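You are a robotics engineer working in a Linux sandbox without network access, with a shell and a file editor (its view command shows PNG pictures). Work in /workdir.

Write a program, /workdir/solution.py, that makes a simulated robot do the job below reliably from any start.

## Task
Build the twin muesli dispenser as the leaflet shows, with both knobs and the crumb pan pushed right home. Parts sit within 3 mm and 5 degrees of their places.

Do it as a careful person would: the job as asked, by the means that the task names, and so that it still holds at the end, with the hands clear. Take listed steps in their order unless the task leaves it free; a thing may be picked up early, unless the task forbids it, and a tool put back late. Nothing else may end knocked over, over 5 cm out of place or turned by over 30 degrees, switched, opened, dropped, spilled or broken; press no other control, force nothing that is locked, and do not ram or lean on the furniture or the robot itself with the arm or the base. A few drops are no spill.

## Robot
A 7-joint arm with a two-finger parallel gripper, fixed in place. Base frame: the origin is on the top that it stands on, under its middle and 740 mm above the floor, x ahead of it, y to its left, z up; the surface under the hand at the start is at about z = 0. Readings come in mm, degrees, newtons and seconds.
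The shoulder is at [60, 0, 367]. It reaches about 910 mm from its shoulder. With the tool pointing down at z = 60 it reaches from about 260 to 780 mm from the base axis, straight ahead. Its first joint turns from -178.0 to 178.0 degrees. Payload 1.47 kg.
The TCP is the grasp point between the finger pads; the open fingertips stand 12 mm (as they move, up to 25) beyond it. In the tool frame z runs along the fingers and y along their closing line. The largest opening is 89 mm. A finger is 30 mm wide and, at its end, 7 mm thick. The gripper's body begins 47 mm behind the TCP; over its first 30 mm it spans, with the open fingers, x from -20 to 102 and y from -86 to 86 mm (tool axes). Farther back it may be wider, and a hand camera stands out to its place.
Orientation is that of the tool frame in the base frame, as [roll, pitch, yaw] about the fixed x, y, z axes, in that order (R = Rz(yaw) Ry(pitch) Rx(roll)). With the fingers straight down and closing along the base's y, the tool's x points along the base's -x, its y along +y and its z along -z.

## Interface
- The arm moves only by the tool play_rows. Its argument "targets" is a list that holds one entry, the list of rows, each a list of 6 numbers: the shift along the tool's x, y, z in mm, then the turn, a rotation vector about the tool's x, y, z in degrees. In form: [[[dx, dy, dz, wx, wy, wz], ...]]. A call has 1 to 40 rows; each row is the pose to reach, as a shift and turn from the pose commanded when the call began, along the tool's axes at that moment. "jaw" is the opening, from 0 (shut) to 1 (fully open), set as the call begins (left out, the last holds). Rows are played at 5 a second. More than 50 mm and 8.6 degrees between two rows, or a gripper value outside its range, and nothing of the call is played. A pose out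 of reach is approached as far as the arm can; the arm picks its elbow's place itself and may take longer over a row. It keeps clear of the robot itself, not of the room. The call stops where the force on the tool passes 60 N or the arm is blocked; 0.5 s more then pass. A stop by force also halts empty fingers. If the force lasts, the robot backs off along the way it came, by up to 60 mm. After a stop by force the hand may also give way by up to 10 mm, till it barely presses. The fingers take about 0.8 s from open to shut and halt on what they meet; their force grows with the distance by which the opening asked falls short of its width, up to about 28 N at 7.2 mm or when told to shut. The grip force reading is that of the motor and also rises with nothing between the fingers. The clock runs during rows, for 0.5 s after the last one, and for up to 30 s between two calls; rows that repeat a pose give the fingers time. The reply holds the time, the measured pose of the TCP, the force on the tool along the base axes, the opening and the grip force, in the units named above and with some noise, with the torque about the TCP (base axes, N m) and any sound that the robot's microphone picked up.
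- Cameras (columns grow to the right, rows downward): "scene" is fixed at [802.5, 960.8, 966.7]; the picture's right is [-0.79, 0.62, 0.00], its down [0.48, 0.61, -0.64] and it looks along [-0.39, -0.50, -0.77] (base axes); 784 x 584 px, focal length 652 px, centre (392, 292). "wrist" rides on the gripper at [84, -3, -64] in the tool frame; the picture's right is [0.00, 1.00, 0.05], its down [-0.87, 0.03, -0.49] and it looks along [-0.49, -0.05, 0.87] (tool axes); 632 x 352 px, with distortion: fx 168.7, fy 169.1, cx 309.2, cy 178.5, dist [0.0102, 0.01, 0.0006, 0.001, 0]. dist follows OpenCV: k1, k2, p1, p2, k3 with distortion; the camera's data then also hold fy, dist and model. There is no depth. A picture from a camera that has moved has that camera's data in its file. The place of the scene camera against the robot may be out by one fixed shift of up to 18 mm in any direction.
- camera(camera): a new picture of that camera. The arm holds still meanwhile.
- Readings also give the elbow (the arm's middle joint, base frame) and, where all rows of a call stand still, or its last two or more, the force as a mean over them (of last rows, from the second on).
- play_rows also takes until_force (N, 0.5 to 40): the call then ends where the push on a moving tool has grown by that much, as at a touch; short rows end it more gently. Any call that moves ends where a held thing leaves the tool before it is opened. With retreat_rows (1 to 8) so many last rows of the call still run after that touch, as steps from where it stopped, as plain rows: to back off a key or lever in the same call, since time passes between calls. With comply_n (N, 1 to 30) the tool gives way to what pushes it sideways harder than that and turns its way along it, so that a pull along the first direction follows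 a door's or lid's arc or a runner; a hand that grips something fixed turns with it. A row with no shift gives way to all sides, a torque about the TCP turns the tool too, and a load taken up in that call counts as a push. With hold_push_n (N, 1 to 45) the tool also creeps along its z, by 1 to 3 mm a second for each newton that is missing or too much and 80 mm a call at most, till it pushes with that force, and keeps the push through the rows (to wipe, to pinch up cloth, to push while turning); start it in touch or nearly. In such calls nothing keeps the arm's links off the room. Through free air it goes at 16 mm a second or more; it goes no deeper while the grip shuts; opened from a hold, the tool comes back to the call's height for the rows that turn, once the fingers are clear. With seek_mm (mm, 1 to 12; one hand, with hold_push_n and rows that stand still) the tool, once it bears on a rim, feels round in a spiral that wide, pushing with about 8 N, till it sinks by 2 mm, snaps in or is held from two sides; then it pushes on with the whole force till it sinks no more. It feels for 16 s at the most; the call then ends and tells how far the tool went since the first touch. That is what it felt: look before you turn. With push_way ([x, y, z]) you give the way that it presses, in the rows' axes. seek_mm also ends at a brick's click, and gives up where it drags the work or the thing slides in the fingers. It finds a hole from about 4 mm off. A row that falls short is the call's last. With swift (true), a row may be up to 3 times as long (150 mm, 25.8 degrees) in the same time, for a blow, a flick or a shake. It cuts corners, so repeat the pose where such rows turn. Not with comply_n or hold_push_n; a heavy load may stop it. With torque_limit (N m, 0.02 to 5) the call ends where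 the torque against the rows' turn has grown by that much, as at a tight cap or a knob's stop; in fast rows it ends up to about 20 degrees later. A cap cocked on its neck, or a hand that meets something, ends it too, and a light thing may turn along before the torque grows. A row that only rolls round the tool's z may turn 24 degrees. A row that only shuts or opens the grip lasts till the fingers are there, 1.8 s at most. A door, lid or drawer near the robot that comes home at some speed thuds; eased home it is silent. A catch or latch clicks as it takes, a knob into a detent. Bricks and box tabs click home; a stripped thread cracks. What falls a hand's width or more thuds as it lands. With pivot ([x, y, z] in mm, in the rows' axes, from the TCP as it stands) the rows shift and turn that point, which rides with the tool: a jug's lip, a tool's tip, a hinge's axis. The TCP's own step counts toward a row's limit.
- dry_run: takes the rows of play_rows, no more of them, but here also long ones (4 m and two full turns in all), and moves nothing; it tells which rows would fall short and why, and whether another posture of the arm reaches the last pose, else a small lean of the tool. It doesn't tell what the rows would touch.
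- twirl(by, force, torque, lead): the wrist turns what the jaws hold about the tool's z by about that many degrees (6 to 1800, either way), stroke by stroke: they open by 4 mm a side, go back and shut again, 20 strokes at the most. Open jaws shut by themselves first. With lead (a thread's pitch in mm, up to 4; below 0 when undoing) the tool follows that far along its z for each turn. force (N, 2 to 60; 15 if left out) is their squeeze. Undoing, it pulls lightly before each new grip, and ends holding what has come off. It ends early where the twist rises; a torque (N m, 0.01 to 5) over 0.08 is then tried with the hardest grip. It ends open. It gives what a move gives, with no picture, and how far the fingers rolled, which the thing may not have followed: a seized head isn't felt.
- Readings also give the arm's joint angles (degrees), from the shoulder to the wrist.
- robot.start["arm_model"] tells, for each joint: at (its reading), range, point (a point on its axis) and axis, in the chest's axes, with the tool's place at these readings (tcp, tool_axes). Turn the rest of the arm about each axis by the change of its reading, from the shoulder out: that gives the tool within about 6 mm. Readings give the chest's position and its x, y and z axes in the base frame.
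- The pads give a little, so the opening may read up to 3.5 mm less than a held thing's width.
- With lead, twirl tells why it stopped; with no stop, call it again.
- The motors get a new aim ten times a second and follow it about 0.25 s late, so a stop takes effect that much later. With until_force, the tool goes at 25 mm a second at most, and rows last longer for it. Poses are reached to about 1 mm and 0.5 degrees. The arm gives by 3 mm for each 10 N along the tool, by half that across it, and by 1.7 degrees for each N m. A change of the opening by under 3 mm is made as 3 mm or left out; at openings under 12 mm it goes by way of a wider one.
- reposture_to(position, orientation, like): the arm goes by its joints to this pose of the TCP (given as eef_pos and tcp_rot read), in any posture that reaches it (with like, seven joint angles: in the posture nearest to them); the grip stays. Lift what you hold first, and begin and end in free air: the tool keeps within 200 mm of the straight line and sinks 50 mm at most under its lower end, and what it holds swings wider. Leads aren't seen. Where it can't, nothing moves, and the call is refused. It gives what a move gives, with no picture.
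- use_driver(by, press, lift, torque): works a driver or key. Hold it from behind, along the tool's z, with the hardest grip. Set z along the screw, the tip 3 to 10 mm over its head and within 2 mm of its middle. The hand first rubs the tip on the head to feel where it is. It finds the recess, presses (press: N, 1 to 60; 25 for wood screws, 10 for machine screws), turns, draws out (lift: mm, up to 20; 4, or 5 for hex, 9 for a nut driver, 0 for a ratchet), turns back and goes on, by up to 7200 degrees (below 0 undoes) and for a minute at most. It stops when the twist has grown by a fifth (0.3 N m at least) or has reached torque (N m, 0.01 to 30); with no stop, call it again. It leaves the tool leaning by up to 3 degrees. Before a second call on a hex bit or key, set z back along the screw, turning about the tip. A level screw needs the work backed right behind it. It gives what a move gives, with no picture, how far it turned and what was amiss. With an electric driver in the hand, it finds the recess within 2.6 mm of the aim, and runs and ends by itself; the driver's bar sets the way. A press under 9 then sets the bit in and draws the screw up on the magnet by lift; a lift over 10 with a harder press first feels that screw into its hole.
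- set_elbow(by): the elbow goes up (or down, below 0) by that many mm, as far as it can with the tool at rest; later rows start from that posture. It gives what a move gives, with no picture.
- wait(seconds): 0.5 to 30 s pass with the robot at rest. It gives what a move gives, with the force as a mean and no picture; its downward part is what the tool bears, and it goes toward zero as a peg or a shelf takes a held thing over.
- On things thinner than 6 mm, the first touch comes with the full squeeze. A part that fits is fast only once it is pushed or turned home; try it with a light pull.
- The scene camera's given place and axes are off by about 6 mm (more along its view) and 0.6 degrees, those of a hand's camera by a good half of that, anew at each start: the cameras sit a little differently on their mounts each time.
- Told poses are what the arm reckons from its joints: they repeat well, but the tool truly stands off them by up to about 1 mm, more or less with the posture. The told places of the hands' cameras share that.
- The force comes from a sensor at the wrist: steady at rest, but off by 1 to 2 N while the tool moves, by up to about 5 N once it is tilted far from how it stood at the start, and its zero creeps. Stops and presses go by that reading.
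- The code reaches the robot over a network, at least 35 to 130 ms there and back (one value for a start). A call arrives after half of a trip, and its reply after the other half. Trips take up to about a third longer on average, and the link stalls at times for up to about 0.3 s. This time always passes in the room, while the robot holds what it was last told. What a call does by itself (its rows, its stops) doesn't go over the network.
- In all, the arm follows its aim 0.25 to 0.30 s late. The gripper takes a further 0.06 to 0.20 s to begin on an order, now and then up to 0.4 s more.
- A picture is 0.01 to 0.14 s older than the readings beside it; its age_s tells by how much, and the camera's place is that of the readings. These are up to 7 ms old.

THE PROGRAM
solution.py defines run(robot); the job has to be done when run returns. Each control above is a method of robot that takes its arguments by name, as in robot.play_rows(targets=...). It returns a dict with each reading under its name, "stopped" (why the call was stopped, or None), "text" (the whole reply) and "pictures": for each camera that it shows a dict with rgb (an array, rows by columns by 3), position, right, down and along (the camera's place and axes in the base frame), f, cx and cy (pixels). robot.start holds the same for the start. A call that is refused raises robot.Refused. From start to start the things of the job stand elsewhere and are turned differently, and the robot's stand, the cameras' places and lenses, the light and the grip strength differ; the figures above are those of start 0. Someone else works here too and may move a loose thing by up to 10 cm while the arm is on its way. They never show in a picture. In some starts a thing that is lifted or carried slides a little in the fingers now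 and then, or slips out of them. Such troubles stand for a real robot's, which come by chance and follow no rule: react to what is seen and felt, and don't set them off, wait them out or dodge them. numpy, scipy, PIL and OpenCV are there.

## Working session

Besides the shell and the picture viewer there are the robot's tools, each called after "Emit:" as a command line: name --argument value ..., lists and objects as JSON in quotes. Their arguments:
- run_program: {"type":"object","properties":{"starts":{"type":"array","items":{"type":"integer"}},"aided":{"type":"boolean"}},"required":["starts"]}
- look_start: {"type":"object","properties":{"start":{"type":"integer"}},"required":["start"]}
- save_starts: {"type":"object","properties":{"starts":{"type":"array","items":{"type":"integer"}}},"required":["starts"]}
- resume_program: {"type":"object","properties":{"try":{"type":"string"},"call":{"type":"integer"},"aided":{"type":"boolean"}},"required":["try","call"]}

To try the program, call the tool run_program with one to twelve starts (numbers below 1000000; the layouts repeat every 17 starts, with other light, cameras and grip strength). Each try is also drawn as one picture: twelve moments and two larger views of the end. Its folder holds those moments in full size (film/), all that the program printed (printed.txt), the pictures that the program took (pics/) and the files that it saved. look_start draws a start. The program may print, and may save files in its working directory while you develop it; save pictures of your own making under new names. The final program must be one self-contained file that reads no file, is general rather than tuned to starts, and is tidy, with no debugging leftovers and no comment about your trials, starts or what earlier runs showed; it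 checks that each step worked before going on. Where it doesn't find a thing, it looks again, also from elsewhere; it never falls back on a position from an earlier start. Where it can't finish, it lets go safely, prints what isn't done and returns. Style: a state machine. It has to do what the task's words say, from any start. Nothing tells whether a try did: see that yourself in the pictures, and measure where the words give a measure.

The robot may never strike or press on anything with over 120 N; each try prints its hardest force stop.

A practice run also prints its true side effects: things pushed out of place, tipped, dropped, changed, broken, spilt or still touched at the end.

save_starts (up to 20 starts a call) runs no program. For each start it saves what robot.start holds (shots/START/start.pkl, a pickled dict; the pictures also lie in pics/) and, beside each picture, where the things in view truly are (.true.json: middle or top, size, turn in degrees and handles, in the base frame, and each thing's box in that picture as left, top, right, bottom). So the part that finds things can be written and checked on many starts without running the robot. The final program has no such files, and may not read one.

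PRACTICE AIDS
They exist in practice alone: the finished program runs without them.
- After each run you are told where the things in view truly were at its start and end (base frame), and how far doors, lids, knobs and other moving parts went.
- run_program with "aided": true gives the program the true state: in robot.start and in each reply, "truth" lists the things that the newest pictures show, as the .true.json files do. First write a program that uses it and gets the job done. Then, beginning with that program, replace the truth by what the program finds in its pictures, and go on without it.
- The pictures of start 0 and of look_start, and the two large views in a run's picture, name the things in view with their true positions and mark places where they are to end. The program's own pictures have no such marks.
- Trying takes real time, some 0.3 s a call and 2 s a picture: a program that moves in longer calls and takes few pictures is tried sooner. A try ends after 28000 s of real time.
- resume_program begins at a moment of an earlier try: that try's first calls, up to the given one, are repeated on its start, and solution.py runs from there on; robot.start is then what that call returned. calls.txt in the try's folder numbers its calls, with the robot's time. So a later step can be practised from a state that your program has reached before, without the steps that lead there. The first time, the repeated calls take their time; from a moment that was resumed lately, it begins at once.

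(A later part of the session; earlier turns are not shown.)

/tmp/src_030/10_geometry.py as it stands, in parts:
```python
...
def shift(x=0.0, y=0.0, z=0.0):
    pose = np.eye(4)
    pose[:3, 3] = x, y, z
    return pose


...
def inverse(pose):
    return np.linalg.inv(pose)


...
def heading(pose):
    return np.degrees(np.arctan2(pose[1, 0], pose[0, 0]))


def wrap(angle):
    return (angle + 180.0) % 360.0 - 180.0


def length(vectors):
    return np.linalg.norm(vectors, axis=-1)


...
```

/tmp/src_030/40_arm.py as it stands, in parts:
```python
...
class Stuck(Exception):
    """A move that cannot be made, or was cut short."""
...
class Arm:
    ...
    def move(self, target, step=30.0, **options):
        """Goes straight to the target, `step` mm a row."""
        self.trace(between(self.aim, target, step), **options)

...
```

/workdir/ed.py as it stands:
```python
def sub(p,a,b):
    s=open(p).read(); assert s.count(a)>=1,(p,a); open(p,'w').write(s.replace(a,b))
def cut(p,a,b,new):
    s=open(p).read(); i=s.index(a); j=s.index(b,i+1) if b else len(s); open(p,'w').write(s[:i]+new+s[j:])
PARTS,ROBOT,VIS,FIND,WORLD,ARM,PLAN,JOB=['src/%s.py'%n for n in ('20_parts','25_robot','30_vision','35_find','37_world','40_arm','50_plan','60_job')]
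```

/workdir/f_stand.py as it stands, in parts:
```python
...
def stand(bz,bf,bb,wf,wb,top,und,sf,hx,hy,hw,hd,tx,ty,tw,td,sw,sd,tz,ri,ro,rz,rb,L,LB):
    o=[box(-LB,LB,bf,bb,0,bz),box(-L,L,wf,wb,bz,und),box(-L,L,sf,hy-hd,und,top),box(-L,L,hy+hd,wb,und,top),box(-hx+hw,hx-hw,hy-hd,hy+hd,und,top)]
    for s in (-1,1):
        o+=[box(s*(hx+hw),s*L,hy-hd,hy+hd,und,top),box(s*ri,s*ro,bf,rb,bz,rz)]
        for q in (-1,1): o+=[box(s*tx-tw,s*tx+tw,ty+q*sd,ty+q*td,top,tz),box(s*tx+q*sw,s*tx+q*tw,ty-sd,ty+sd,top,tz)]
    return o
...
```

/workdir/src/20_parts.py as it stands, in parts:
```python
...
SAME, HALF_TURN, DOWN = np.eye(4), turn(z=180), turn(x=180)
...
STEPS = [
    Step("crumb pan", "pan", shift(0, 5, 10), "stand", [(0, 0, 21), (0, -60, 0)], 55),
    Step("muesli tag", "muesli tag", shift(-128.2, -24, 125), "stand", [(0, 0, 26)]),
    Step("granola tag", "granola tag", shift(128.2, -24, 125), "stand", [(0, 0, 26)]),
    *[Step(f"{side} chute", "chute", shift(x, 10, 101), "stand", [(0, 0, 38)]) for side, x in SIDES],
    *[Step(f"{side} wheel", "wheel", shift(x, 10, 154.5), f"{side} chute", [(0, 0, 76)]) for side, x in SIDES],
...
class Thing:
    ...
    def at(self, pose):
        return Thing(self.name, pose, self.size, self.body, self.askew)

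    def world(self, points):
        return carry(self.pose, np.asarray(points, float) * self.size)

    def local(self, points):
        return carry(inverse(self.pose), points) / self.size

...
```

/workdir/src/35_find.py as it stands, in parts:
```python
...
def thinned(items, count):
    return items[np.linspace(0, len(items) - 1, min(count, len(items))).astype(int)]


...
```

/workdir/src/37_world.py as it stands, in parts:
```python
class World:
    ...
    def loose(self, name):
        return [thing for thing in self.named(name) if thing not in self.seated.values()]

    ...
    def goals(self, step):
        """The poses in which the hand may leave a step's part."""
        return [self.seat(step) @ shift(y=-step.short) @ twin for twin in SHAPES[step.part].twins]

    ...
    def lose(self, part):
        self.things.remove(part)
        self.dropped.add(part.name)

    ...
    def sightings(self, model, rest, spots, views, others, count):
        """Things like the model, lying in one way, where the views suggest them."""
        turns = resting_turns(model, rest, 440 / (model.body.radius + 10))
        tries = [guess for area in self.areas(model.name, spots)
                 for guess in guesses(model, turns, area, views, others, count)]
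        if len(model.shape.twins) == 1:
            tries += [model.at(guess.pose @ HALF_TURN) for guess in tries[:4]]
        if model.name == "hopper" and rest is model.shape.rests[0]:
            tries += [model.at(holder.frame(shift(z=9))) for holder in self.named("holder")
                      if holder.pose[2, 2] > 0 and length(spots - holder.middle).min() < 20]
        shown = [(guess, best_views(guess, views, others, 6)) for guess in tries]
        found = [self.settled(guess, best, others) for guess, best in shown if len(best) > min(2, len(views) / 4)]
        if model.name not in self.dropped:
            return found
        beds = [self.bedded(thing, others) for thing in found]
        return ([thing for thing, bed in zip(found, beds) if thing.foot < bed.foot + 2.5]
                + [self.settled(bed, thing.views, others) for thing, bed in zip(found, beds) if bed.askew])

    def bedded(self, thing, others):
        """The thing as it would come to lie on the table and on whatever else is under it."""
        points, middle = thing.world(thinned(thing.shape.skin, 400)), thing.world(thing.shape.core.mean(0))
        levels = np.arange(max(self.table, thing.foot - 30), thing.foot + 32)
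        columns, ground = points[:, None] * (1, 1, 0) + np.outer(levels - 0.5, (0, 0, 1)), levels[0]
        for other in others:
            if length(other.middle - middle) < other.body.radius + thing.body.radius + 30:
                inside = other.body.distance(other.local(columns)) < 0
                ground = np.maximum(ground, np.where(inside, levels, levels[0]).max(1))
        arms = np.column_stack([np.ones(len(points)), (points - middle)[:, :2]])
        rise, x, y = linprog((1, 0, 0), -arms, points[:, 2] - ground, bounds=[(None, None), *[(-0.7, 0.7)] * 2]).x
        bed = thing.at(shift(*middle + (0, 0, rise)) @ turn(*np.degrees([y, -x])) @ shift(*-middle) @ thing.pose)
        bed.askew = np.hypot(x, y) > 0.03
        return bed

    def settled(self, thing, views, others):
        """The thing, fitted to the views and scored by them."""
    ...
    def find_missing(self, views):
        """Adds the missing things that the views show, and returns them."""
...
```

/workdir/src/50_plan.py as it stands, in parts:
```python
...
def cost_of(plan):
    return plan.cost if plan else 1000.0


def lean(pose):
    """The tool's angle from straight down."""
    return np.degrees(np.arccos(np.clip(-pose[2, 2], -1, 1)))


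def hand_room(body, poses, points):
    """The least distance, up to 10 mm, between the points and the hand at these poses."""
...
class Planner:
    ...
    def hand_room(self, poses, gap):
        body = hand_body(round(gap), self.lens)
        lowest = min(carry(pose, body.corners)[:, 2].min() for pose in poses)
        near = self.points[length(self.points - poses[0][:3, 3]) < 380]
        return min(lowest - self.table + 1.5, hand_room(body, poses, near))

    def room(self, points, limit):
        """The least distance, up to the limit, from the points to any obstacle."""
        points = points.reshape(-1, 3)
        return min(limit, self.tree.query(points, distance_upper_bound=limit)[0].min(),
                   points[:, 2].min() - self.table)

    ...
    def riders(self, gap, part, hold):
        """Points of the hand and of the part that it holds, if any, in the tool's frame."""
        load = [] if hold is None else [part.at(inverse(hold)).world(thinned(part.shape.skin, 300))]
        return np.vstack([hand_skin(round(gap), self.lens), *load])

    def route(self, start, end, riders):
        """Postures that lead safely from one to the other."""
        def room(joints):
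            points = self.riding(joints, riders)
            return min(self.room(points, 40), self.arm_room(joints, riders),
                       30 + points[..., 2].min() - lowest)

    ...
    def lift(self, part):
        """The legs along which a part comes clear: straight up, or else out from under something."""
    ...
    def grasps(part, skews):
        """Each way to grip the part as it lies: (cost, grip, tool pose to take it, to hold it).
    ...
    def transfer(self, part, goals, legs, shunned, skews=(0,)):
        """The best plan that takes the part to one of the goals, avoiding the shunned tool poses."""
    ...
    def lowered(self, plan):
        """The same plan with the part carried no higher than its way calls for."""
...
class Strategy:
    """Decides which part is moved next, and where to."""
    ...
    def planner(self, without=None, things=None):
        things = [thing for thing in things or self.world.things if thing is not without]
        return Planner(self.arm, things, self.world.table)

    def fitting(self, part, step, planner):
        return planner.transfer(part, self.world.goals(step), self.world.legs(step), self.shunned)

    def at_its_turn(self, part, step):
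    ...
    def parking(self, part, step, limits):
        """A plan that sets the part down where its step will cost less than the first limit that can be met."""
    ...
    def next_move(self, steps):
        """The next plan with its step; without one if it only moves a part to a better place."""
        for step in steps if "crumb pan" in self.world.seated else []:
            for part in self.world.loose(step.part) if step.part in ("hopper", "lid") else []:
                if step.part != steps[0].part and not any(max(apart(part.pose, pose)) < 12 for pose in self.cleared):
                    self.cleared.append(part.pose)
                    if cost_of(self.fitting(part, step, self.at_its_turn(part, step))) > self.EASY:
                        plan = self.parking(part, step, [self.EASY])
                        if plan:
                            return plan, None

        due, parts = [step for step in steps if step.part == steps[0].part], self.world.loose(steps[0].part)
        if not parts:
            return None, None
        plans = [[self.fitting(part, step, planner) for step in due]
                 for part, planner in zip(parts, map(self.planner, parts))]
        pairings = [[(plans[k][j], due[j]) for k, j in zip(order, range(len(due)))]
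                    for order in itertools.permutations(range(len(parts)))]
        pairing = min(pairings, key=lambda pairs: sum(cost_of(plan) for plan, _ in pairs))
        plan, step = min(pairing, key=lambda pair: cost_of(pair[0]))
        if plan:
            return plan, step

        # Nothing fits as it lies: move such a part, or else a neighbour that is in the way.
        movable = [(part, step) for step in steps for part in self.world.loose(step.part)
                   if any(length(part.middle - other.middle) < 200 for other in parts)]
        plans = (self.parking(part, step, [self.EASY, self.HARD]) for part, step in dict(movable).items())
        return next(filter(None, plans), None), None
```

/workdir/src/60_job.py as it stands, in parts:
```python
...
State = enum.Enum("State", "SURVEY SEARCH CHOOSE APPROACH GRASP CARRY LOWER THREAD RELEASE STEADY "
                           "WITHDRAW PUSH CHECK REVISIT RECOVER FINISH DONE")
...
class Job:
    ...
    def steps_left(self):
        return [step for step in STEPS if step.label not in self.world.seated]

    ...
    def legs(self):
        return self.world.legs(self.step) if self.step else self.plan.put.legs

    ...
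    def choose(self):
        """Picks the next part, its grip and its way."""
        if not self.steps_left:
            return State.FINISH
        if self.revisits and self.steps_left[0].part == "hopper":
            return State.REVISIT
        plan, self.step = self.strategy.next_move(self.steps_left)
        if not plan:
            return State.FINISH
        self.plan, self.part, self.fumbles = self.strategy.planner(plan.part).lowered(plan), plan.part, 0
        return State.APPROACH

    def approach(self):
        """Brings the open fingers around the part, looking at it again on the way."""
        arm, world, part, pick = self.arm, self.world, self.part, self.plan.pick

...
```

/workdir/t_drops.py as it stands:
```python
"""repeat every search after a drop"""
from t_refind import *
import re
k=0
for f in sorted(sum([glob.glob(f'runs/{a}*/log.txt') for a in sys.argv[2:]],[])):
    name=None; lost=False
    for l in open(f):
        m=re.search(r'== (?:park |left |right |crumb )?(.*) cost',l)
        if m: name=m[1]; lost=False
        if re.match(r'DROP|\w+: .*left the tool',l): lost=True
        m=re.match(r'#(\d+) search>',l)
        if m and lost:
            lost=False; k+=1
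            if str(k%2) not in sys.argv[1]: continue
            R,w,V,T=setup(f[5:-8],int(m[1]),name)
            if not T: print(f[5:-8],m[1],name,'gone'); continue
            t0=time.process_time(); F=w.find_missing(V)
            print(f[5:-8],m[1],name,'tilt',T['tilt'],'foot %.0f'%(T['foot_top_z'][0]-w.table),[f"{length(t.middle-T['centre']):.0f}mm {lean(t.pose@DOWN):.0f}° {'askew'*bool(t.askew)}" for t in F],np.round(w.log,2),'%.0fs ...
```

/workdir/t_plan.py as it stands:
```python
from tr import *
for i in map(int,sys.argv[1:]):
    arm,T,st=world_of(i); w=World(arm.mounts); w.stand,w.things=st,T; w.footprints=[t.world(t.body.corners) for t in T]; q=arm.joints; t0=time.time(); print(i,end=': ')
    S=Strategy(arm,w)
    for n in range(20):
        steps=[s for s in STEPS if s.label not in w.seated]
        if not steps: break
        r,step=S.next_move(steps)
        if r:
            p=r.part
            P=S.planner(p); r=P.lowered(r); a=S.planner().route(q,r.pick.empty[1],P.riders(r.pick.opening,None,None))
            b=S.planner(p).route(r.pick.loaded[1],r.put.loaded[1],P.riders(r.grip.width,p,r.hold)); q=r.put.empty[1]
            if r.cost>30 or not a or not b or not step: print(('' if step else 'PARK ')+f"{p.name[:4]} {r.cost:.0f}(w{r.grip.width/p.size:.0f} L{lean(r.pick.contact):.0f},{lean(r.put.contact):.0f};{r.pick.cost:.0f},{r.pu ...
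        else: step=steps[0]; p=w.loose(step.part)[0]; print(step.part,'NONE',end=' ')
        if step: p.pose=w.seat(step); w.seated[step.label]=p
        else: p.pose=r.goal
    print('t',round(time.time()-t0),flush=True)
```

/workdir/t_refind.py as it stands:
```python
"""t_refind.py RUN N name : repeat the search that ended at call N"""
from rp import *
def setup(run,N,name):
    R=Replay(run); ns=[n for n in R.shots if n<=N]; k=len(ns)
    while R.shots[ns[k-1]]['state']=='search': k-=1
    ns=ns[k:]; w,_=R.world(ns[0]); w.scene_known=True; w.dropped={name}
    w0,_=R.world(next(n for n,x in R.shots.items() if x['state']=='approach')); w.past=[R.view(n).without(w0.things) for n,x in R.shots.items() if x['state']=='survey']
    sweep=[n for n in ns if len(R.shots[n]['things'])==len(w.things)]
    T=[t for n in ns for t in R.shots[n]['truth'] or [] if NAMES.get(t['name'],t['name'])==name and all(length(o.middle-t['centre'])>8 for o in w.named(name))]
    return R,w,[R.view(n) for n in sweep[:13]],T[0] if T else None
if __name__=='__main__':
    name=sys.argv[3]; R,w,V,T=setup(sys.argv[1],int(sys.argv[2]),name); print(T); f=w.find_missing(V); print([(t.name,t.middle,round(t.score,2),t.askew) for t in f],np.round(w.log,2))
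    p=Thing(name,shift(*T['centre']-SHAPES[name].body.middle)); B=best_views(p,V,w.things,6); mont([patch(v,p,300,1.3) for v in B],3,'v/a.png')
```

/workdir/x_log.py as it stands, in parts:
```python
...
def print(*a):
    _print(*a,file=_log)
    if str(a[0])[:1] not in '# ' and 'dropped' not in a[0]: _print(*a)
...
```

```bash
cd /workdir; export OMP_NUM_THREADS=1 OPENBLAS_NUM_THREADS=1; python3 - <<'E'
from ed import *
sub('t_plan.py','a=S.planner().route(q,r.pick.empty[1],r.pick.opening,np.zeros((0,3)))','P=S.planner(p); r=P.lowered(r); a=S.planner().route(q,r.pick.empty[1],P.riders(r.pick.opening,None,None))')
sub('t_plan.py','r.grip.width,p.at(inverse(r.hold)).world(thinned(p.shape.skin,300)));','P.riders(r.grip.width,p,r.hold));')
E
cat > t3.py <<'E'
from t_refind import *
for run,N in (('034_start54',110),('035_start54',115)):
    R,w,V,T=setup(run,N,'pan'); p=w.find_missing(V)[0]; print(T['tilt'],p.middle-T['centre'],p.askew,round(lean(p.pose@DOWN)),'tab',w.stand.local(p.world((0,-52.5,36))),'yaw',wrap(heading(p.pose)-heading(w.stand.pose)))
    S=Strategy(R.arm,w); P=S.planner(p); print('lift',P.lift(p))
    for skew in (0,-15,15):
        o=[(round(P.hand_room([shift(z=z)@p.pose@take for z in range(0,180,14)],4),1),round(lean(p.pose@take))) for c,g,take,hold in P.grasps(p,(skew,))]; print(skew,sorted(o)[-4:])
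    print(cost_of(S.fitting(p,STEPS[0],P)),cost_of(P.transfer(p,w.goals(STEPS[0]),w.legs(STEPS[0]),[],(0,-15,15))))
E
python3 t3.py 2>&1 | sed 's/np.float64//g'
```

```text
7 [ 1.45  0.75 -0.31] True 7 tab [-25.93 -69.85  52.06] yaw 178.905915356344
lift [[ 0.  0. 30.]]
0 [((-10.4), 63), ((-10.2), 48), ((-10.2), 48), ((-10.2), 63)]
-15 [((0.8), 34), ((1.1), 39), ((1.9), 22), ((2.0), 28)]
15 [((0.8), 34), ((1.1), 39), ((1.9), 22), ((2.0), 28)]
1000.0 1000.0
5 [ 0.6  -1.67 -5.16] False 0 tab [-29.92 -83.34  36.12] yaw -169.5778076330784
lift [[ 0.  0. 30.]]
0 [((-0.5), 30), ((-0.5), 45), ((0.2), 60), ((0.9), 60)]
-15 [((5.4), 21), ((6.6), 15), ((7.6), 21), ((8.4), 33)]
15 [((5.9), 47), ((6.6), 15), ((7.6), 21), ((8.4), 33)]
1000.0 50.681613139902076
```

```bash
cd /workdir; export OMP_NUM_THREADS=1 OPENBLAS_NUM_THREADS=1; cat > /tmp/e.py <<'E'
from ed import *
cut(WORLD,'''        if model.name not in self.dropped:
            return found''','    def bedded(','''        if model.name in self.dropped:
            found = [way for thing in found for way in self.supported(thing, others)]
        return found

    def supported(self, thing, others):
        """What may be true of a level sighting: itself, the same leaning on something, or nothing."""
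        bed = self.bedded(thing, others)
        if bed.askew:
            return [self.settled(guess, thing.views, others) for guess in (bed.at(thing.pose), bed)]
        return [thing] if thing.foot < bed.foot + 2.5 else []

''')
sub(WORLD,'np.outer(levels - 0.5,','np.outer(levels - 1.7,')
sub(WORLD,'other.local(columns)) < 0','other.local(columns)) < -1.2')
sub(PLAN,'''    def fitting(self, part, step, planner):
        return planner.transfer(part, self.world.goals(step), self.world.legs(step), self.shunned)
''','''    def fitting(self, part, step, planner, skews=(0,)):
        return planner.transfer(part, self.world.goals(step), self.world.legs(step), self.shunned, skews)
''')
cut(PLAN,'        # Nothing fits as it lies',None,'''        return next((move for move in self.makeshifts(parts, steps) if move[0]), (None, None))

    def makeshifts(self, parts, steps):
        """Moves for parts that do not fit as they lie: setting one down anew, taking it askew, making room."""
        for part in parts:
            yield self.parking(part, steps[0], [self.EASY, self.HARD]), None
        for part in parts:
            yield self.fitting(part, steps[0], self.planner(part), (-15, 15, -30, 30)), steps[0]
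        for other, step in {other: step for step in steps for other in self.world.loose(step.part)}.items():
            if other not in parts and any(length(part.middle - other.middle) < 200 for part in parts):
                yield self.parking(other, step, [self.EASY]), None
''')
sub(PLAN,'''            return plan, step

        return next(''','''            return plan, step
        return next(''')
sub(JOB,'''        if not plan:
            return State.FINISH
        self.plan, self.part''','''        if not plan:
            name = self.steps_left[0].part
            if self.troubles[len(self.world.seated)] >= 3:
                return State.FINISH
            for part in self.world.loose(name):  # it may have been misjudged
                self.world.lose(part)
            raise Stuck(f"there is no way to take the {name}")
        self.plan, self.part''')
E
PYTHONPATH=. python3 /tmp/e.py; (python3 t_drops.py 0 030 031 034 035_start5 035_start60 035_start61 > a.txt 2>&1 & python3 t_drops.py 1 030 031 034 035_start5 035_start60 035_start61 > b.txt 2>&1; wait); sort a.txt b.txt | cut -c1-110
```

```text
Still running in the background as job /tmp/bash_jobs.1000/cbbe310cf1bc (pid 9885).
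```

```bash
cd /workdir; J=/tmp/bash_jobs.1000/cbbe310cf1bc; for i in $(seq 50); do [ -f $J/rc ] && break; sleep 10; done; cat $J/rc $J/stderr; sort a.txt b.txt | cut -c1-110; grep -n "def supported\|def makeshifts\|no way to take" src/*.py
```

```text
0
030_start56 174 muesli tag tilt 90 foot 6 ['2mm 90° '] [0.55] 20s
031_start41 116 pan tilt 0 foot 1 ['1mm 0° '] [0.69 0.38 0.36] 45s
031_start41 292 granola tag tilt 90 foot 1 ['1mm 90° '] [0.44] 28s
031_start41 617 knob tilt 90 foot 7 ['2mm 14° askew'] [0.51 0.21 0.21] 48s
031_start45 365 chute tilt 90 foot -740 [] [0.09 0.08 0.04] 70s
031_start53 167 muesli tag tilt 95 foot 1 ['1mm 96° askew'] [0.68] 19s
031_start53 704 hopper tilt 80 foot -7 ['1mm 80° askew'] [0.45 0.24 0.21] 135s
031_start66 110 pan tilt 0 foot 1 ['1mm 0° '] [0.66 0.32 0.27] 47s
031_start66 154 pan tilt 4 foot 1 ['6mm 0° '] [0.58 0.42 0.27] 47s
031_start66 892 lid tilt 0 foot 1 ['2mm 0° '] [0.84 0.38 0.36] 25s
034_start51 284 granola tag tilt 93 foot 1 ['1mm 94° askew'] [0.39] 27s
034_start51 499 chute tilt 90 foot 1 ['1mm 90° '] [0.61 0.19 0.18] 62s
034_start54 110 pan tilt 7 foot -0 ['2mm 5° askew'] [0.55 0.38 0.36] 45s
034_start55 159 lid tilt 0 foot 1 ['2mm 0° '] [0.81 0.39 0.32] 24s
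034_start55 205 muesli tag tilt 90 foot 1 ['2mm 90° '] [0.64] 18s
034_start55 469 chute tilt 80 foot -3 ['4mm 80° askew'] [0.61 0.12 0.11] 72s
034_start55 967 hopper tilt 84 foot -3 ['1mm 83° askew'] [0.42 0.23 0.22] 109s
034_start57 383 chute tilt 87 foot -1 ['25mm 94° askew'] [0.42 0.11 0.03] 75s
034_start57 494 wheel tilt 90 foot -750 [] [0.12 0.09 0.05] 19s
035_start54 115 pan tilt 5 foot -1 ['1mm 2° askew'] [0.54 0.29 0.27] 36s
035_start59 105 pan tilt 0 foot 0 ['2mm 0° '] [0.62 0.28 0.21] 36s
035_start59 154 pan tilt 0 foot 0 ['1mm 0° '] [0.6  0.31 0.3 ] 32s
035_start59 203 pan tilt 0 foot -740 ['1469mm 0° '] [0.3  0.29 0.29] 38s
035_start59 245 chute tilt 90 foot 0 ['1mm 90° '] [0.76 0.07 0.04] 46s
035_start60 108 pan tilt 0 foot -0 ['2mm 0° '] [0.67 0.31 0.27] 45s
035_start60 158 pan tilt 0 foot -0 ['3mm 0° '] [0.62 0.27 0.26] 42s
035_start60 209 pan tilt 0 foot -0 ['3mm 0° '] [0.63 0.26 0.25] 46s
035_start60 345 muesli tag tilt 8 foot -0 ['4mm 9° askew'] [0.54] 18s
035_start60 460 granola tag tilt 90 foot -0 ['1mm 90° askew'] [0.67] 23s
035_start61 117 pan tilt 0 foot -1 ['1mm 0° '] [0.65 0.32 0.26] 43s
035_start61 176 pan tilt 0 foot -741 ['1067mm 0° '] [0.34 0.3  0.23] 39s
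src/37_world.py:143:    def supported(self, thing, others):
src/50_plan.py:376:    def makeshifts(self, parts, steps):
src/60_job.py:234:            raise Stuck(f"there is no way to take the {name}")
```

```bash
cd /workdir; ls; wc -l src/*.py; cat /tmp/bash_jobs.1000/cbbe310cf1bc/stdout | tail -50; ps aux | grep python | head
```

```text
a.txt
b.txt
base.py
both.sh
build.py
crop.py
dev.py
ed.py
ends.sh
f_more.py
f_parts.py
f_stand.py
lg.sh
m14.pkl
mont.py
pics
rp.py
runs
shapefit.py
shots
solution.py
src
start0
t.py
t2.py
t3.py
t_creep.py
t_drops.py
t_end.py
t_find.py
t_held.py
t_hist.py
t_inhand.py
t_knob.py
t_mem.py
t_pitch.py
t_plan.py
t_refind.py
t_slide.py
t_stand.py
t_stat.py
t_sv.py
tr.py
truemounts.pkl
v
x_aid.py
x_drop.py
x_log.py
x_resume.py
x_sg.py
x_stop.py
x_survey.py
x_t.py
    21 src/00_head.py
   185 src/10_geometry.py
   196 src/20_parts.py
   136 src/25_robot.py
   210 src/30_vision.py
   158 src/35_find.py
   344 src/37_world.py
   105 src/40_arm.py
   384 src/50_plan.py
   518 src/60_job.py
  2257 total
030_start56 174 muesli tag tilt 90 foot 6 ['2mm 90° '] [0.55] 20s
031_start41 116 pan tilt 0 foot 1 ['1mm 0° '] [0.69 0.38 0.36] 45s
031_start41 292 granola tag tilt 90 foot 1 ['1mm 90° '] [0.44] 28s
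031_start41 617 knob tilt 90 foot 7 ['2mm 14° askew'] [0.51 0.21 0.21] 48s
031_start45 365 chute tilt 90 foot -740 [] [0.09 0.08 0.04] 70s
031_start53 167 muesli tag tilt 95 foot 1 ['1mm 96° askew'] [0.68] 19s
031_start53 704 hopper tilt 80 foot -7 ['1mm 80° askew'] [0.45 0.24 0.21] 135s
031_start66 110 pan tilt 0 foot 1 ['1mm 0° '] [0.66 0.32 0.27] 47s
031_start66 154 pan tilt 4 foot 1 ['6mm 0° '] [0.58 0.42 0.27] 47s
031_start66 892 lid tilt 0 foot 1 ['2mm 0° '] [0.84 0.38 0.36] 25s
034_start51 284 granola tag tilt 93 foot 1 ['1mm 94° askew'] [0.39] 27s
034_start51 499 chute tilt 90 foot 1 ['1mm 90° '] [0.61 0.19 0.18] 62s
034_start54 110 pan tilt 7 foot -0 ['2mm 5° askew'] [0.55 0.38 0.36] 45s
034_start55 159 lid tilt 0 foot 1 ['2mm 0° '] [0.81 0.39 0.32] 24s
034_start55 205 muesli tag tilt 90 foot 1 ['2mm 90° '] [0.64] 18s
034_start55 469 chute tilt 80 foot -3 ['4mm 80° askew'] [0.61 0.12 0.11] 72s
034_start55 967 hopper tilt 84 foot -3 ['1mm 83° askew'] [0.42 0.23 0.22] 109s
034_start57 383 chute tilt 87 foot -1 ['25mm 94° askew'] [0.42 0.11 0.03] 75s
034_start57 494 wheel tilt 90 foot -750 [] [0.12 0.09 0.05] 19s
035_start54 115 pan tilt 5 foot -1 ['1mm 2° askew'] [0.54 0.29 0.27] 36s
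035_start59 105 pan tilt 0 foot 0 ['2mm 0° '] [0.62 0.28 0.21] 36s
035_start59 154 pan tilt 0 foot 0 ['1mm 0° '] [0.6  0.31 0.3 ] 32s
035_start59 203 pan tilt 0 foot -740 ['1469mm 0° '] [0.3  0.29 0.29] 38s
035_start59 245 chute tilt 90 foot 0 ['1mm 90° '] [0.76 0.07 0.04] 46s
035_start60 108 pan tilt 0 foot -0 ['2mm 0° '] [0.67 0.31 0.27] 45s
035_start60 158 pan tilt 0 foot -0 ['3mm 0° '] [0.62 0.27 0.26] 42s
035_start60 209 pan tilt 0 foot -0 ['3mm 0° '] [0.63 0.26 0.25] 46s
035_start60 345 muesli tag tilt 8 foot -0 ['4mm 9° askew'] [0.54] 18s
035_start60 460 granola tag tilt 90 foot -0 ['1mm 90° askew'] [0.67] 23s
035_start61 117 pan tilt 0 foot -1 ['1mm 0° '] [0.65 0.32 0.26] 43s
035_start61 176 pan tilt 0 foot -741 ['1067mm 0° '] [0.34 0.3  0.23] 39s
agent    10039  0.0  0.0   4320  2608 ?        S    19:42   0:00 grep python
```

```bash
cd /workdir; cat src/37_world.py
```

```text
class World:
    """What is known about the table and everything on it."""

    # In the order in which they are sought: the plainest first.
    STOCK = {"chute": 2, "wheel": 2, "lid": 2, "leaflet": 1, "pan": 1, "rest": 2, "holder": 2,
             "hopper": 2, "knob": 2, "muesli tag": 1, "granola tag": 1}
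    SMALL = "tag", "knob"
    SURE, LIKELY, FAINT = 0.5, 0.36, 0.27  # levels of `match`

    def __init__(self, mounts):
        self.mounts, self.stand, self.things = mounts, None, []
        self.seated = {}  # the fitted parts, by the labels of their steps
        self.dropped = set()  # the kinds of which a part has fallen, so that it may lie any way
        self.past = []  # the first pictures of the table, less the things that were on it
        self.footprints = []  # points that are known to be on the table
        self.scene_known = False  # whether the scene camera's mount has been fitted

    @property
    def table(self):
        return self.stand.pose[2, 3] if self.stand else 0.0

    @property
    def built(self):
        return [self.stand, *self.seated.values()]

    def named(self, *names):
        return [thing for thing in self.things if thing.name in names]

    def others(self, thing):
        return [other for other in self.things if other is not thing]

    def loose(self, name):
        return [thing for thing in self.named(name) if thing not in self.seated.values()]

    def seat(self, step):
        """Where a step's part belongs, going by the part that takes it."""
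        for host in STEPS:
            if host.label == step.into and host.label in self.seated:
                return self.seated[host.label].frame(inverse(host.seat) @ step.seat)
        return self.stand.frame(step.seat)

    def goals(self, step):
        """The poses in which the hand may leave a step's part."""
        return [self.seat(step) @ shift(y=-step.short) @ twin for twin in SHAPES[step.part].twins]

    def legs(self, step):
        """The legs of a step in the base frame; without a step, those for setting a part aside."""
        return np.array(step.legs if step else [(0, 0, 25)]) @ self.stand.pose[:3, :3].T * self.stand.size

    def free_spots(self, radius):
        """Places where a thing of this radius would be well on the table."""
        spots = grid(self.stand.pose, 600, 300, 20)
        sides = ConvexHull(np.vstack(self.footprints)[:, :2]).equations
        return spots[(spots[:, :2] @ sides[:, :2].T + sides[:, 2]).max(1) < -0.8 * radius]

    def missing(self):
        return [name for name, count in self.STOCK.items() if len(self.named(name)) < count]

    def lose(self, part):
        self.things.remove(part)
        self.dropped.add(part.name)

    def find_stand(self, views, near):
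        turns, spots = [turn(z=angle) for angle in range(0, 360, 3)], grid(shift(*near), 250, 250, 7)
        stands = [guess for size in (0.94, 0.98, 1.02, 1.06)
                  for guess in guesses(Thing("stand", SAME, size), turns, spots, views, [], 2)]
        for stand in stands:
            refit(stand, views, [], (8, 8, 6, 0, 0, 3, 0.03), (5, 4, 3, 2, 1.5))
        stands = [stand for stand in stands if match(stand, views, []) > self.LIKELY]
        if stands:
            self.stand = max(stands, key=lambda stand: match(stand, views, []))
            self.things = [self.stand]
        return bool(stands)

    def calibrate_wrist(self, views):
        """Fits the stand and the wrist camera's mount to views taken with the hand wide open."""
        fingers, pairs, scores = Shape(finger_solids(round(WIDEST)), 4), [], 0
        offsets = np.vstack([grid(shift(z=z), 8, 8, 1) for z in range(-16, 17)])
        for view in views:
            hand = Thing("fingers", view.robot_parts[0].pose, body=fingers.body)
            hand.shape = fingers
            pairs.append((hand, view))
            scores += rough_match(hand, hand.pose[None], -offsets @ view.told[:3, :3].T, view)
        mount = self.mounts["wrist"] @ shift(*offsets[scores.argmax()])
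        stand, pose, size = self.stand, self.stand.pose, self.stand.size

        def apply(values):
            self.mounts["wrist"] = mount @ nudge(values)
            stand.pose, stand.size = pose @ nudge(values[6:]), size + values[12]

        apply(np.zeros(13))
        refit(stand, views, [], (8, 8, 8, 0, 0, 2, 0.03), (6, 5, 4, 3))
        pose, size = stand.pose, stand.size
        fit_edges(pairs + [(stand, view) for view in views], self.things, apply,
                  (2, 2, 3, 0.4, 0.4, 0.4, 5, 5, 5, 0, 0, 2, 0.03), (3, 3, 2.5, 2, 2, 1.5, 1.2))

    def calibrate_scene(self, views):
        """Fits the scene camera's mount to the things that the wrist camera has placed."""
        def score(mount):
            self.mounts["scene"] = mount
            return sum(rough_match(thing, thing.pose[None], np.zeros((1, 3)), views[-1]).sum()
                       for thing in self.things)

        start = max((shift(*spot) for spot in grid(SAME, 42, 42, 6)), key=score)

        def apply(values):
            self.mounts["scene"] = start @ nudge(values)

        fit_edges(list(itertools.product(self.things, views)), self.things, apply,
                  (15, 15, 20, 0.8, 0.8, 0.8), (6, 5, 4, 3, 2, 2, 1.5))
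        self.scene_known = True

    def areas(self, name, spots):
        """These spots of the table, and the higher ones among them at which such a thing may lie."""
        tops, spots = [], spots[PEDESTAL.body.distance(spots + (0, 0, 85)) > -10]
        for host in self.things if name in self.dropped else self.named("rest") * name.endswith(self.SMALL):
            for middle, half_x, half_y in host.shape.ledges:
                under = (np.abs(host.local(spots) - middle)[:, :2] < (half_x, half_y)).all(1)
                if under.any():
                    tops.append(grid(host.frame(shift(*middle)), half_x + 6, half_y + 7, 3))
                    spots = spots[~under | (middle[2] > 20)]
        if name in self.dropped:
            gaps = np.min([thing.body.distance(thing.local(spots)) for thing in self.things], 0)
            tops.append(spots[gaps < SHAPES[name].body.radius] + (0, 0, 9))
        return [area for area in (spots, *tops) if len(area)]

    def sightings(self, model, rest, spots, views, others, count):
        """Things like the model, lying in one way, where the views suggest them."""
        turns = resting_turns(model, rest, 440 / (model.body.radius + 10))
        tries = [guess for area in self.areas(model.name, spots)
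                 for guess in guesses(model, turns, area, views, others, count)]
        if len(model.shape.twins) == 1:
            tries += [model.at(guess.pose @ HALF_TURN) for guess in tries[:4]]
        if model.name == "hopper" and rest is model.shape.rests[0]:
            tries += [model.at(holder.frame(shift(z=9))) for holder in self.named("holder")
                      if holder.pose[2, 2] > 0 and length(spots - holder.middle).min() < 20]
        shown = [(guess, best_views(guess, views, others, 6)) for guess in tries]
        found = [self.settled(guess, best, others) for guess, best in shown if len(best) > min(2, len(views) / 4)]
        if model.name in self.dropped:
            found = [way for thing in found for way in self.supported(thing, others)]
        return found

    def supported(self, thing, others):
        """What may be true of a level sighting: itself, the same leaning on something, or nothing."""
        bed = self.bedded(thing, others)
        if bed.askew:
            return [self.settled(guess, thing.views, others) for guess in (bed.at(thing.pose), bed)]
        return [thing] if thing.foot < bed.foot + 2.5 else []

    def bedded(self, thing, others):
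        """The thing as it would come to lie on the table and on whatever else is under it."""
        points, middle = thing.world(thinned(thing.shape.skin, 400)), thing.world(thing.shape.core.mean(0))
        levels = np.arange(max(self.table, thing.foot - 30), thing.foot + 32)
        columns, ground = points[:, None] * (1, 1, 0) + np.outer(levels - 1.7, (0, 0, 1)), levels[0]
        for other in others:
            if length(other.middle - middle) < other.body.radius + thing.body.radius + 30:
                inside = other.body.distance(other.local(columns)) < -1.2
                ground = np.maximum(ground, np.where(inside, levels, levels[0]).max(1))
        arms = np.column_stack([np.ones(len(points)), (points - middle)[:, :2]])
        rise, x, y = linprog((1, 0, 0), -arms, points[:, 2] - ground, bounds=[(None, None), *[(-0.7, 0.7)] * 2]).x
        bed = thing.at(shift(*middle + (0, 0, rise)) @ turn(*np.degrees([y, -x])) @ shift(*-middle) @ thing.pose)
        bed.askew = np.hypot(x, y) > 0.03
        return bed

    def settled(self, thing, views, others):
        """The thing, fitted to the views and scored by them."""
        refit(thing, views, others, (5, 5, 4, 6, 6, 5) if thing.askew else (5, 5, 0.5, 0, 0, 5), (3.5, 2.5, 2, 1.5))
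        thing.views, thing.score = views, match(thing, views, others)
        strayed = thing.name.endswith(self.SMALL) and thing.foot < self.table + 3
        if thing.askew or (strayed and thing.name not in self.dropped):
            thing.score *= 0.87  # so many poses offer many chance likenesses
        if thing.name in self.dropped:  # what showed at that place before the fall is something else
            thing.score -= max(0, match(thing, best_views(thing, self.past, others, 4), others) - self.FAINT)
            if thing.name.endswith("tag"):
                thing.score *= 0.6 + 0.4 * ramp(lettering(thing, views, others), -0.12, 0.08)
        return thing

    def quarter_turns(self, tag, others):
        """Sightings like this one, but with each other edge of the tag as its foot."""
        middle = shift(*tag.body.middle)
        return [self.settled(tag.at(tag.frame(middle @ turn(y=angle) @ inverse(middle))), tag.views, others)
                for angle in (90, 180, 270)]

    def sift(self, found, others, count):
        """The best of the sightings that can all be true."""
        def distinct(things):
            chosen = []
            for thing in sorted(things, key=lambda thing: -thing.score):
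                if not any(self.clash(thing, other) for other in [*others, *chosen]):
                    chosen.append(thing)
            return chosen

        best = distinct(found)[:count + 2]
        nearby = [self.settled(thing.at(shift(*turn(z=angle)[:3, 0] * 4) @ thing.pose), thing.views, others)
                  for thing in best for angle in range(0, 360, 72)]
        self.log = [thing.score for thing in distinct(best + nearby)]  # DEV
        return distinct(best + nearby)[:count]

    def find(self, name, views, spots, others, count):
        """Up to so many things of one kind that the views show at these spots."""
        model, found = Thing(name, SAME, self.stand.size), []
        views = [view.without(others) for view in views]
        for rest in model.shape.rests:
            found = self.sift(found + self.sightings(model, rest, spots, views, others, 4 + 3 * count), others, count)
            if sum(thing.score > self.SURE for thing in found) == count and name not in self.dropped:
                break
        if found and name in self.dropped and name.endswith("tag"):
            found = self.sift(found + self.quarter_turns(found[0], others), others, count)
        for thing in found:
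            thing.views = [view.source for view in thing.views]
        return [thing for thing in found if thing.score > self.FAINT]

    def find_missing(self, views):
        """Adds the missing things that the views show, and returns them."""
        known, spots = len(self.things), grid(self.stand.pose @ shift(y=30), 650, 320, 5)
        for name in self.missing():
            usable = [view for view in views if view.camera == "wrist" or self.scene_known]
            if name == "leaflet":
                self.calibrate_scene([view for view in views if view.camera == "scene"])
                self.find_leaflet(views)
            else:
                self.things += self.find(name, usable, spots, self.things, self.STOCK[name] - len(self.named(name)))
        return self.things[known:]

    def confirm(self, thing, views):
        """Keeps a doubtful thing only if closer views show it, and as they show it."""
        self.things.remove(thing)
        found = self.find(thing.name, views + thing.views, self.near(thing, 24, 3), self.things, 1)
        self.things += [thing for thing in found if thing.score > self.LIKELY]

    def near(self, thing, reach, step):
        """Spots of the table around a thing."""
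        return grid(shift(*thing.middle[:2], self.table), reach, reach, step)

    def clash(self, thing, other):
        """Whether two things cannot both be where they seem to be."""
        if (thing.shape.hue == "wood") != (other.shape.hue == "wood"):
            return False
        if thing.name in self.dropped and thing.name != other.name:
            return other.body.distance(other.local(thing.world(thing.shape.core))).min() < -3.5
        return (length(thing.middle - other.middle) < 20
                or max(overlap(thing, other), overlap(other, thing)) > 5)

    def find_leaflet(self, views):
        turns = [turn(z=heading(self.stand.pose) + angle) for angle in np.arange(-6, 7, 1.5)]
        spots = grid(self.stand.pose @ shift(y=250), 600, 200, 7)
        boards = [guess for size in (0.92, 0.95, 0.98, 1.01, 1.04, 1.07)
                  for guess in guesses(Thing("leaflet", SAME, size), turns, spots, views, [], 1)]
        for board in boards:
            refit(board, views, self.things, (8, 8, 0, 0, 0, 2, 0.03), (5, 4, 3, 2, 1.5))
            board.score = match(board, views, self.things)
        boards.sort(key=lambda board: -board.score)
        self.things += [board for board in boards[:1] if board.score > self.LIKELY]

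    def follow(self, thing, views):
        """Finds a loose thing anew, at its place or where it was moved to.  Tells how well it shows."""
        others = self.others(thing)
        thing.views = views + best_views(thing, thing.views, others, 3)
        refit(thing, thing.views, others, (3, 3, *[2 * thing.askew] * 3, 3), (4, 3, 2, 1.5))
        thing.score = match(thing, views, others, by_colour=False)
        if thing.score < self.SURE:
            self.relocate(thing, views)
        return thing.score

    def relocate(self, thing, views):
        """Moves a thing to a place nearby if the views show it much better there."""
        for moved in self.find(thing.name, views, self.near(thing, 112, 4), self.others(thing), 1):
            if (moved.score > max(thing.score + 0.1, self.LIKELY)
                    and (thing.score < self.LIKELY or self.clash(moved, thing))):
                thing.pose, thing.views, thing.score = nearest_twin(moved, thing.pose), moved.views, moved.score

    def follow_others(self, part, views):
        """Finds the other loose things that have been moved.  Tells whether there are any."""
        moved = False
        for thing in self.things:
            if thing is not part and thing not in self.built and thing.name != "leaflet":
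                points, others, pose = thing.world(thing.shape.core), self.others(thing), thing.pose
                showing = [view for view in views if view.sees(points, others).mean() * view.detail(thing.middle) > 0.35]
                thing.score = max((match(thing, [view], others, by_colour=False) for view in showing), default=1)
                if thing.score < self.FAINT:
                    self.relocate(thing, views)
                    moved |= thing.pose is not pose
        return moved

    def follow_held(self, part, views):
        """Finds out whether the part has slid or swung between the pads.  Tells how well it shows."""
        tool, others = views[0].robot_parts[0].pose, self.others(part)
        pads = tool @ shift(z=15) @ turn(y=np.degrees(np.arctan2(-tool[2, 0], -tool[2, 2])))
        spreads, found = (0.1, 0.05, 2, 0.1, 1.5, 3 if part.name == "lid" else 0.1), []
        for slide, swing in itertools.product((0, 5, 10), (0, -7, 7)):
            guess = part.at(pads @ shift(z=slide) @ turn(y=swing) @ inverse(pads) @ part.pose)
            refit(guess, views, others, spreads, (4, 3, 2, 1.5), pads)
            found.append((match(guess, views, others, by_colour=False) - 0.005 * sum(mismatch(guess, part.pose)), guess))
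        score, best = max(found, key=lambda entry: entry[0])
        self.seen = best.pose  # DEV
        if score > max(self.LIKELY, match(part, views, others, by_colour=False)) and max(mismatch(best, part.pose)) > 1.3:
            part.pose = best.pose
        return score

    def follow_stand(self, views):
        """Finds the stand anew, with all that is fitted to it: it slides easily.

        A held part may block the wrist camera, so only the scene camera can tell that it is elsewhere.
        """
        def fitted(guess):
            riders = [thing.at(guess.pose @ inverse(self.stand.pose) @ thing.pose) for thing in self.built[1:]]
            refit(guess, views, loose + riders, (3, 3, 0, 0, 0, 1.5), (7, 5, 3, 2, 1.5))
            guess.score = max(match(guess, shown, loose + riders) for shown in (views, scenes))
            return guess

        loose = [thing for thing in self.things if thing not in self.built]
        scenes = [view for view in views if view.camera == "scene"]
        stand = fitted(self.stand.at(self.stand.pose))
        if scenes and stand.score < self.SURE:
            turns = [turn(z=heading(stand.pose) + angle) for angle in range(-40, 41, 2)]
            for guess in map(fitted, guesses(stand, turns, self.near(stand, 112, 4), scenes, [], 4)):
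                if guess.score > max(stand.score, self.LIKELY) + 0.1:
                    stand = guess
        if stand.score > self.LIKELY:
            slide = stand.pose @ inverse(self.stand.pose)
            for thing in self.built:
                thing.pose = slide @ thing.pose
        return stand.score

    def sway(self, tag, step, view):
        """By how many degrees a tag leans in its slot, going by a picture of it edge-on."""
        def score(angle):
            poses = [self.seat(step) @ shift(y=side) @ turn(x=angle) for side in np.arange(-2, 2.1, 0.4)]
            return max(match(tag.at(pose), [view], self.others(tag), by_colour=False) for pose in poses)

        angles = np.arange(-8, 9)
        return np.average(angles, weights=np.exp(60 * np.array([score(angle) for angle in angles])))

    def follow_seated(self, part, step, views):
        """Finds how a part sits at or near its seat.  Tells how well it shows."""
        seat, way, others, found = self.seat(step), unit(self.legs(step)[-1]), self.others(part), []
        pivot = shift(*part.at(seat).middle - seat[:3, 3]) @ seat
        for out, tilt in ((0, 0), (5, 0), (11, 0), (20, 0), (6, -15), (6, 15)):
            guess = part.at(shift(*way * out) @ pivot @ turn(y=tilt) @ inverse(pivot) @ seat)
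            refit(guess, views, others, (2, 2, 2, 2, 2, 2), (4, 3, 2, 1.5))
            found.append((match(guess, views, others, by_colour=False) - 0.004 * sum(misfit(guess, seat)), guess))
        score, best = max(found, key=lambda entry: entry[0])
        part.pose, part.views = best.pose, views
        return score
```

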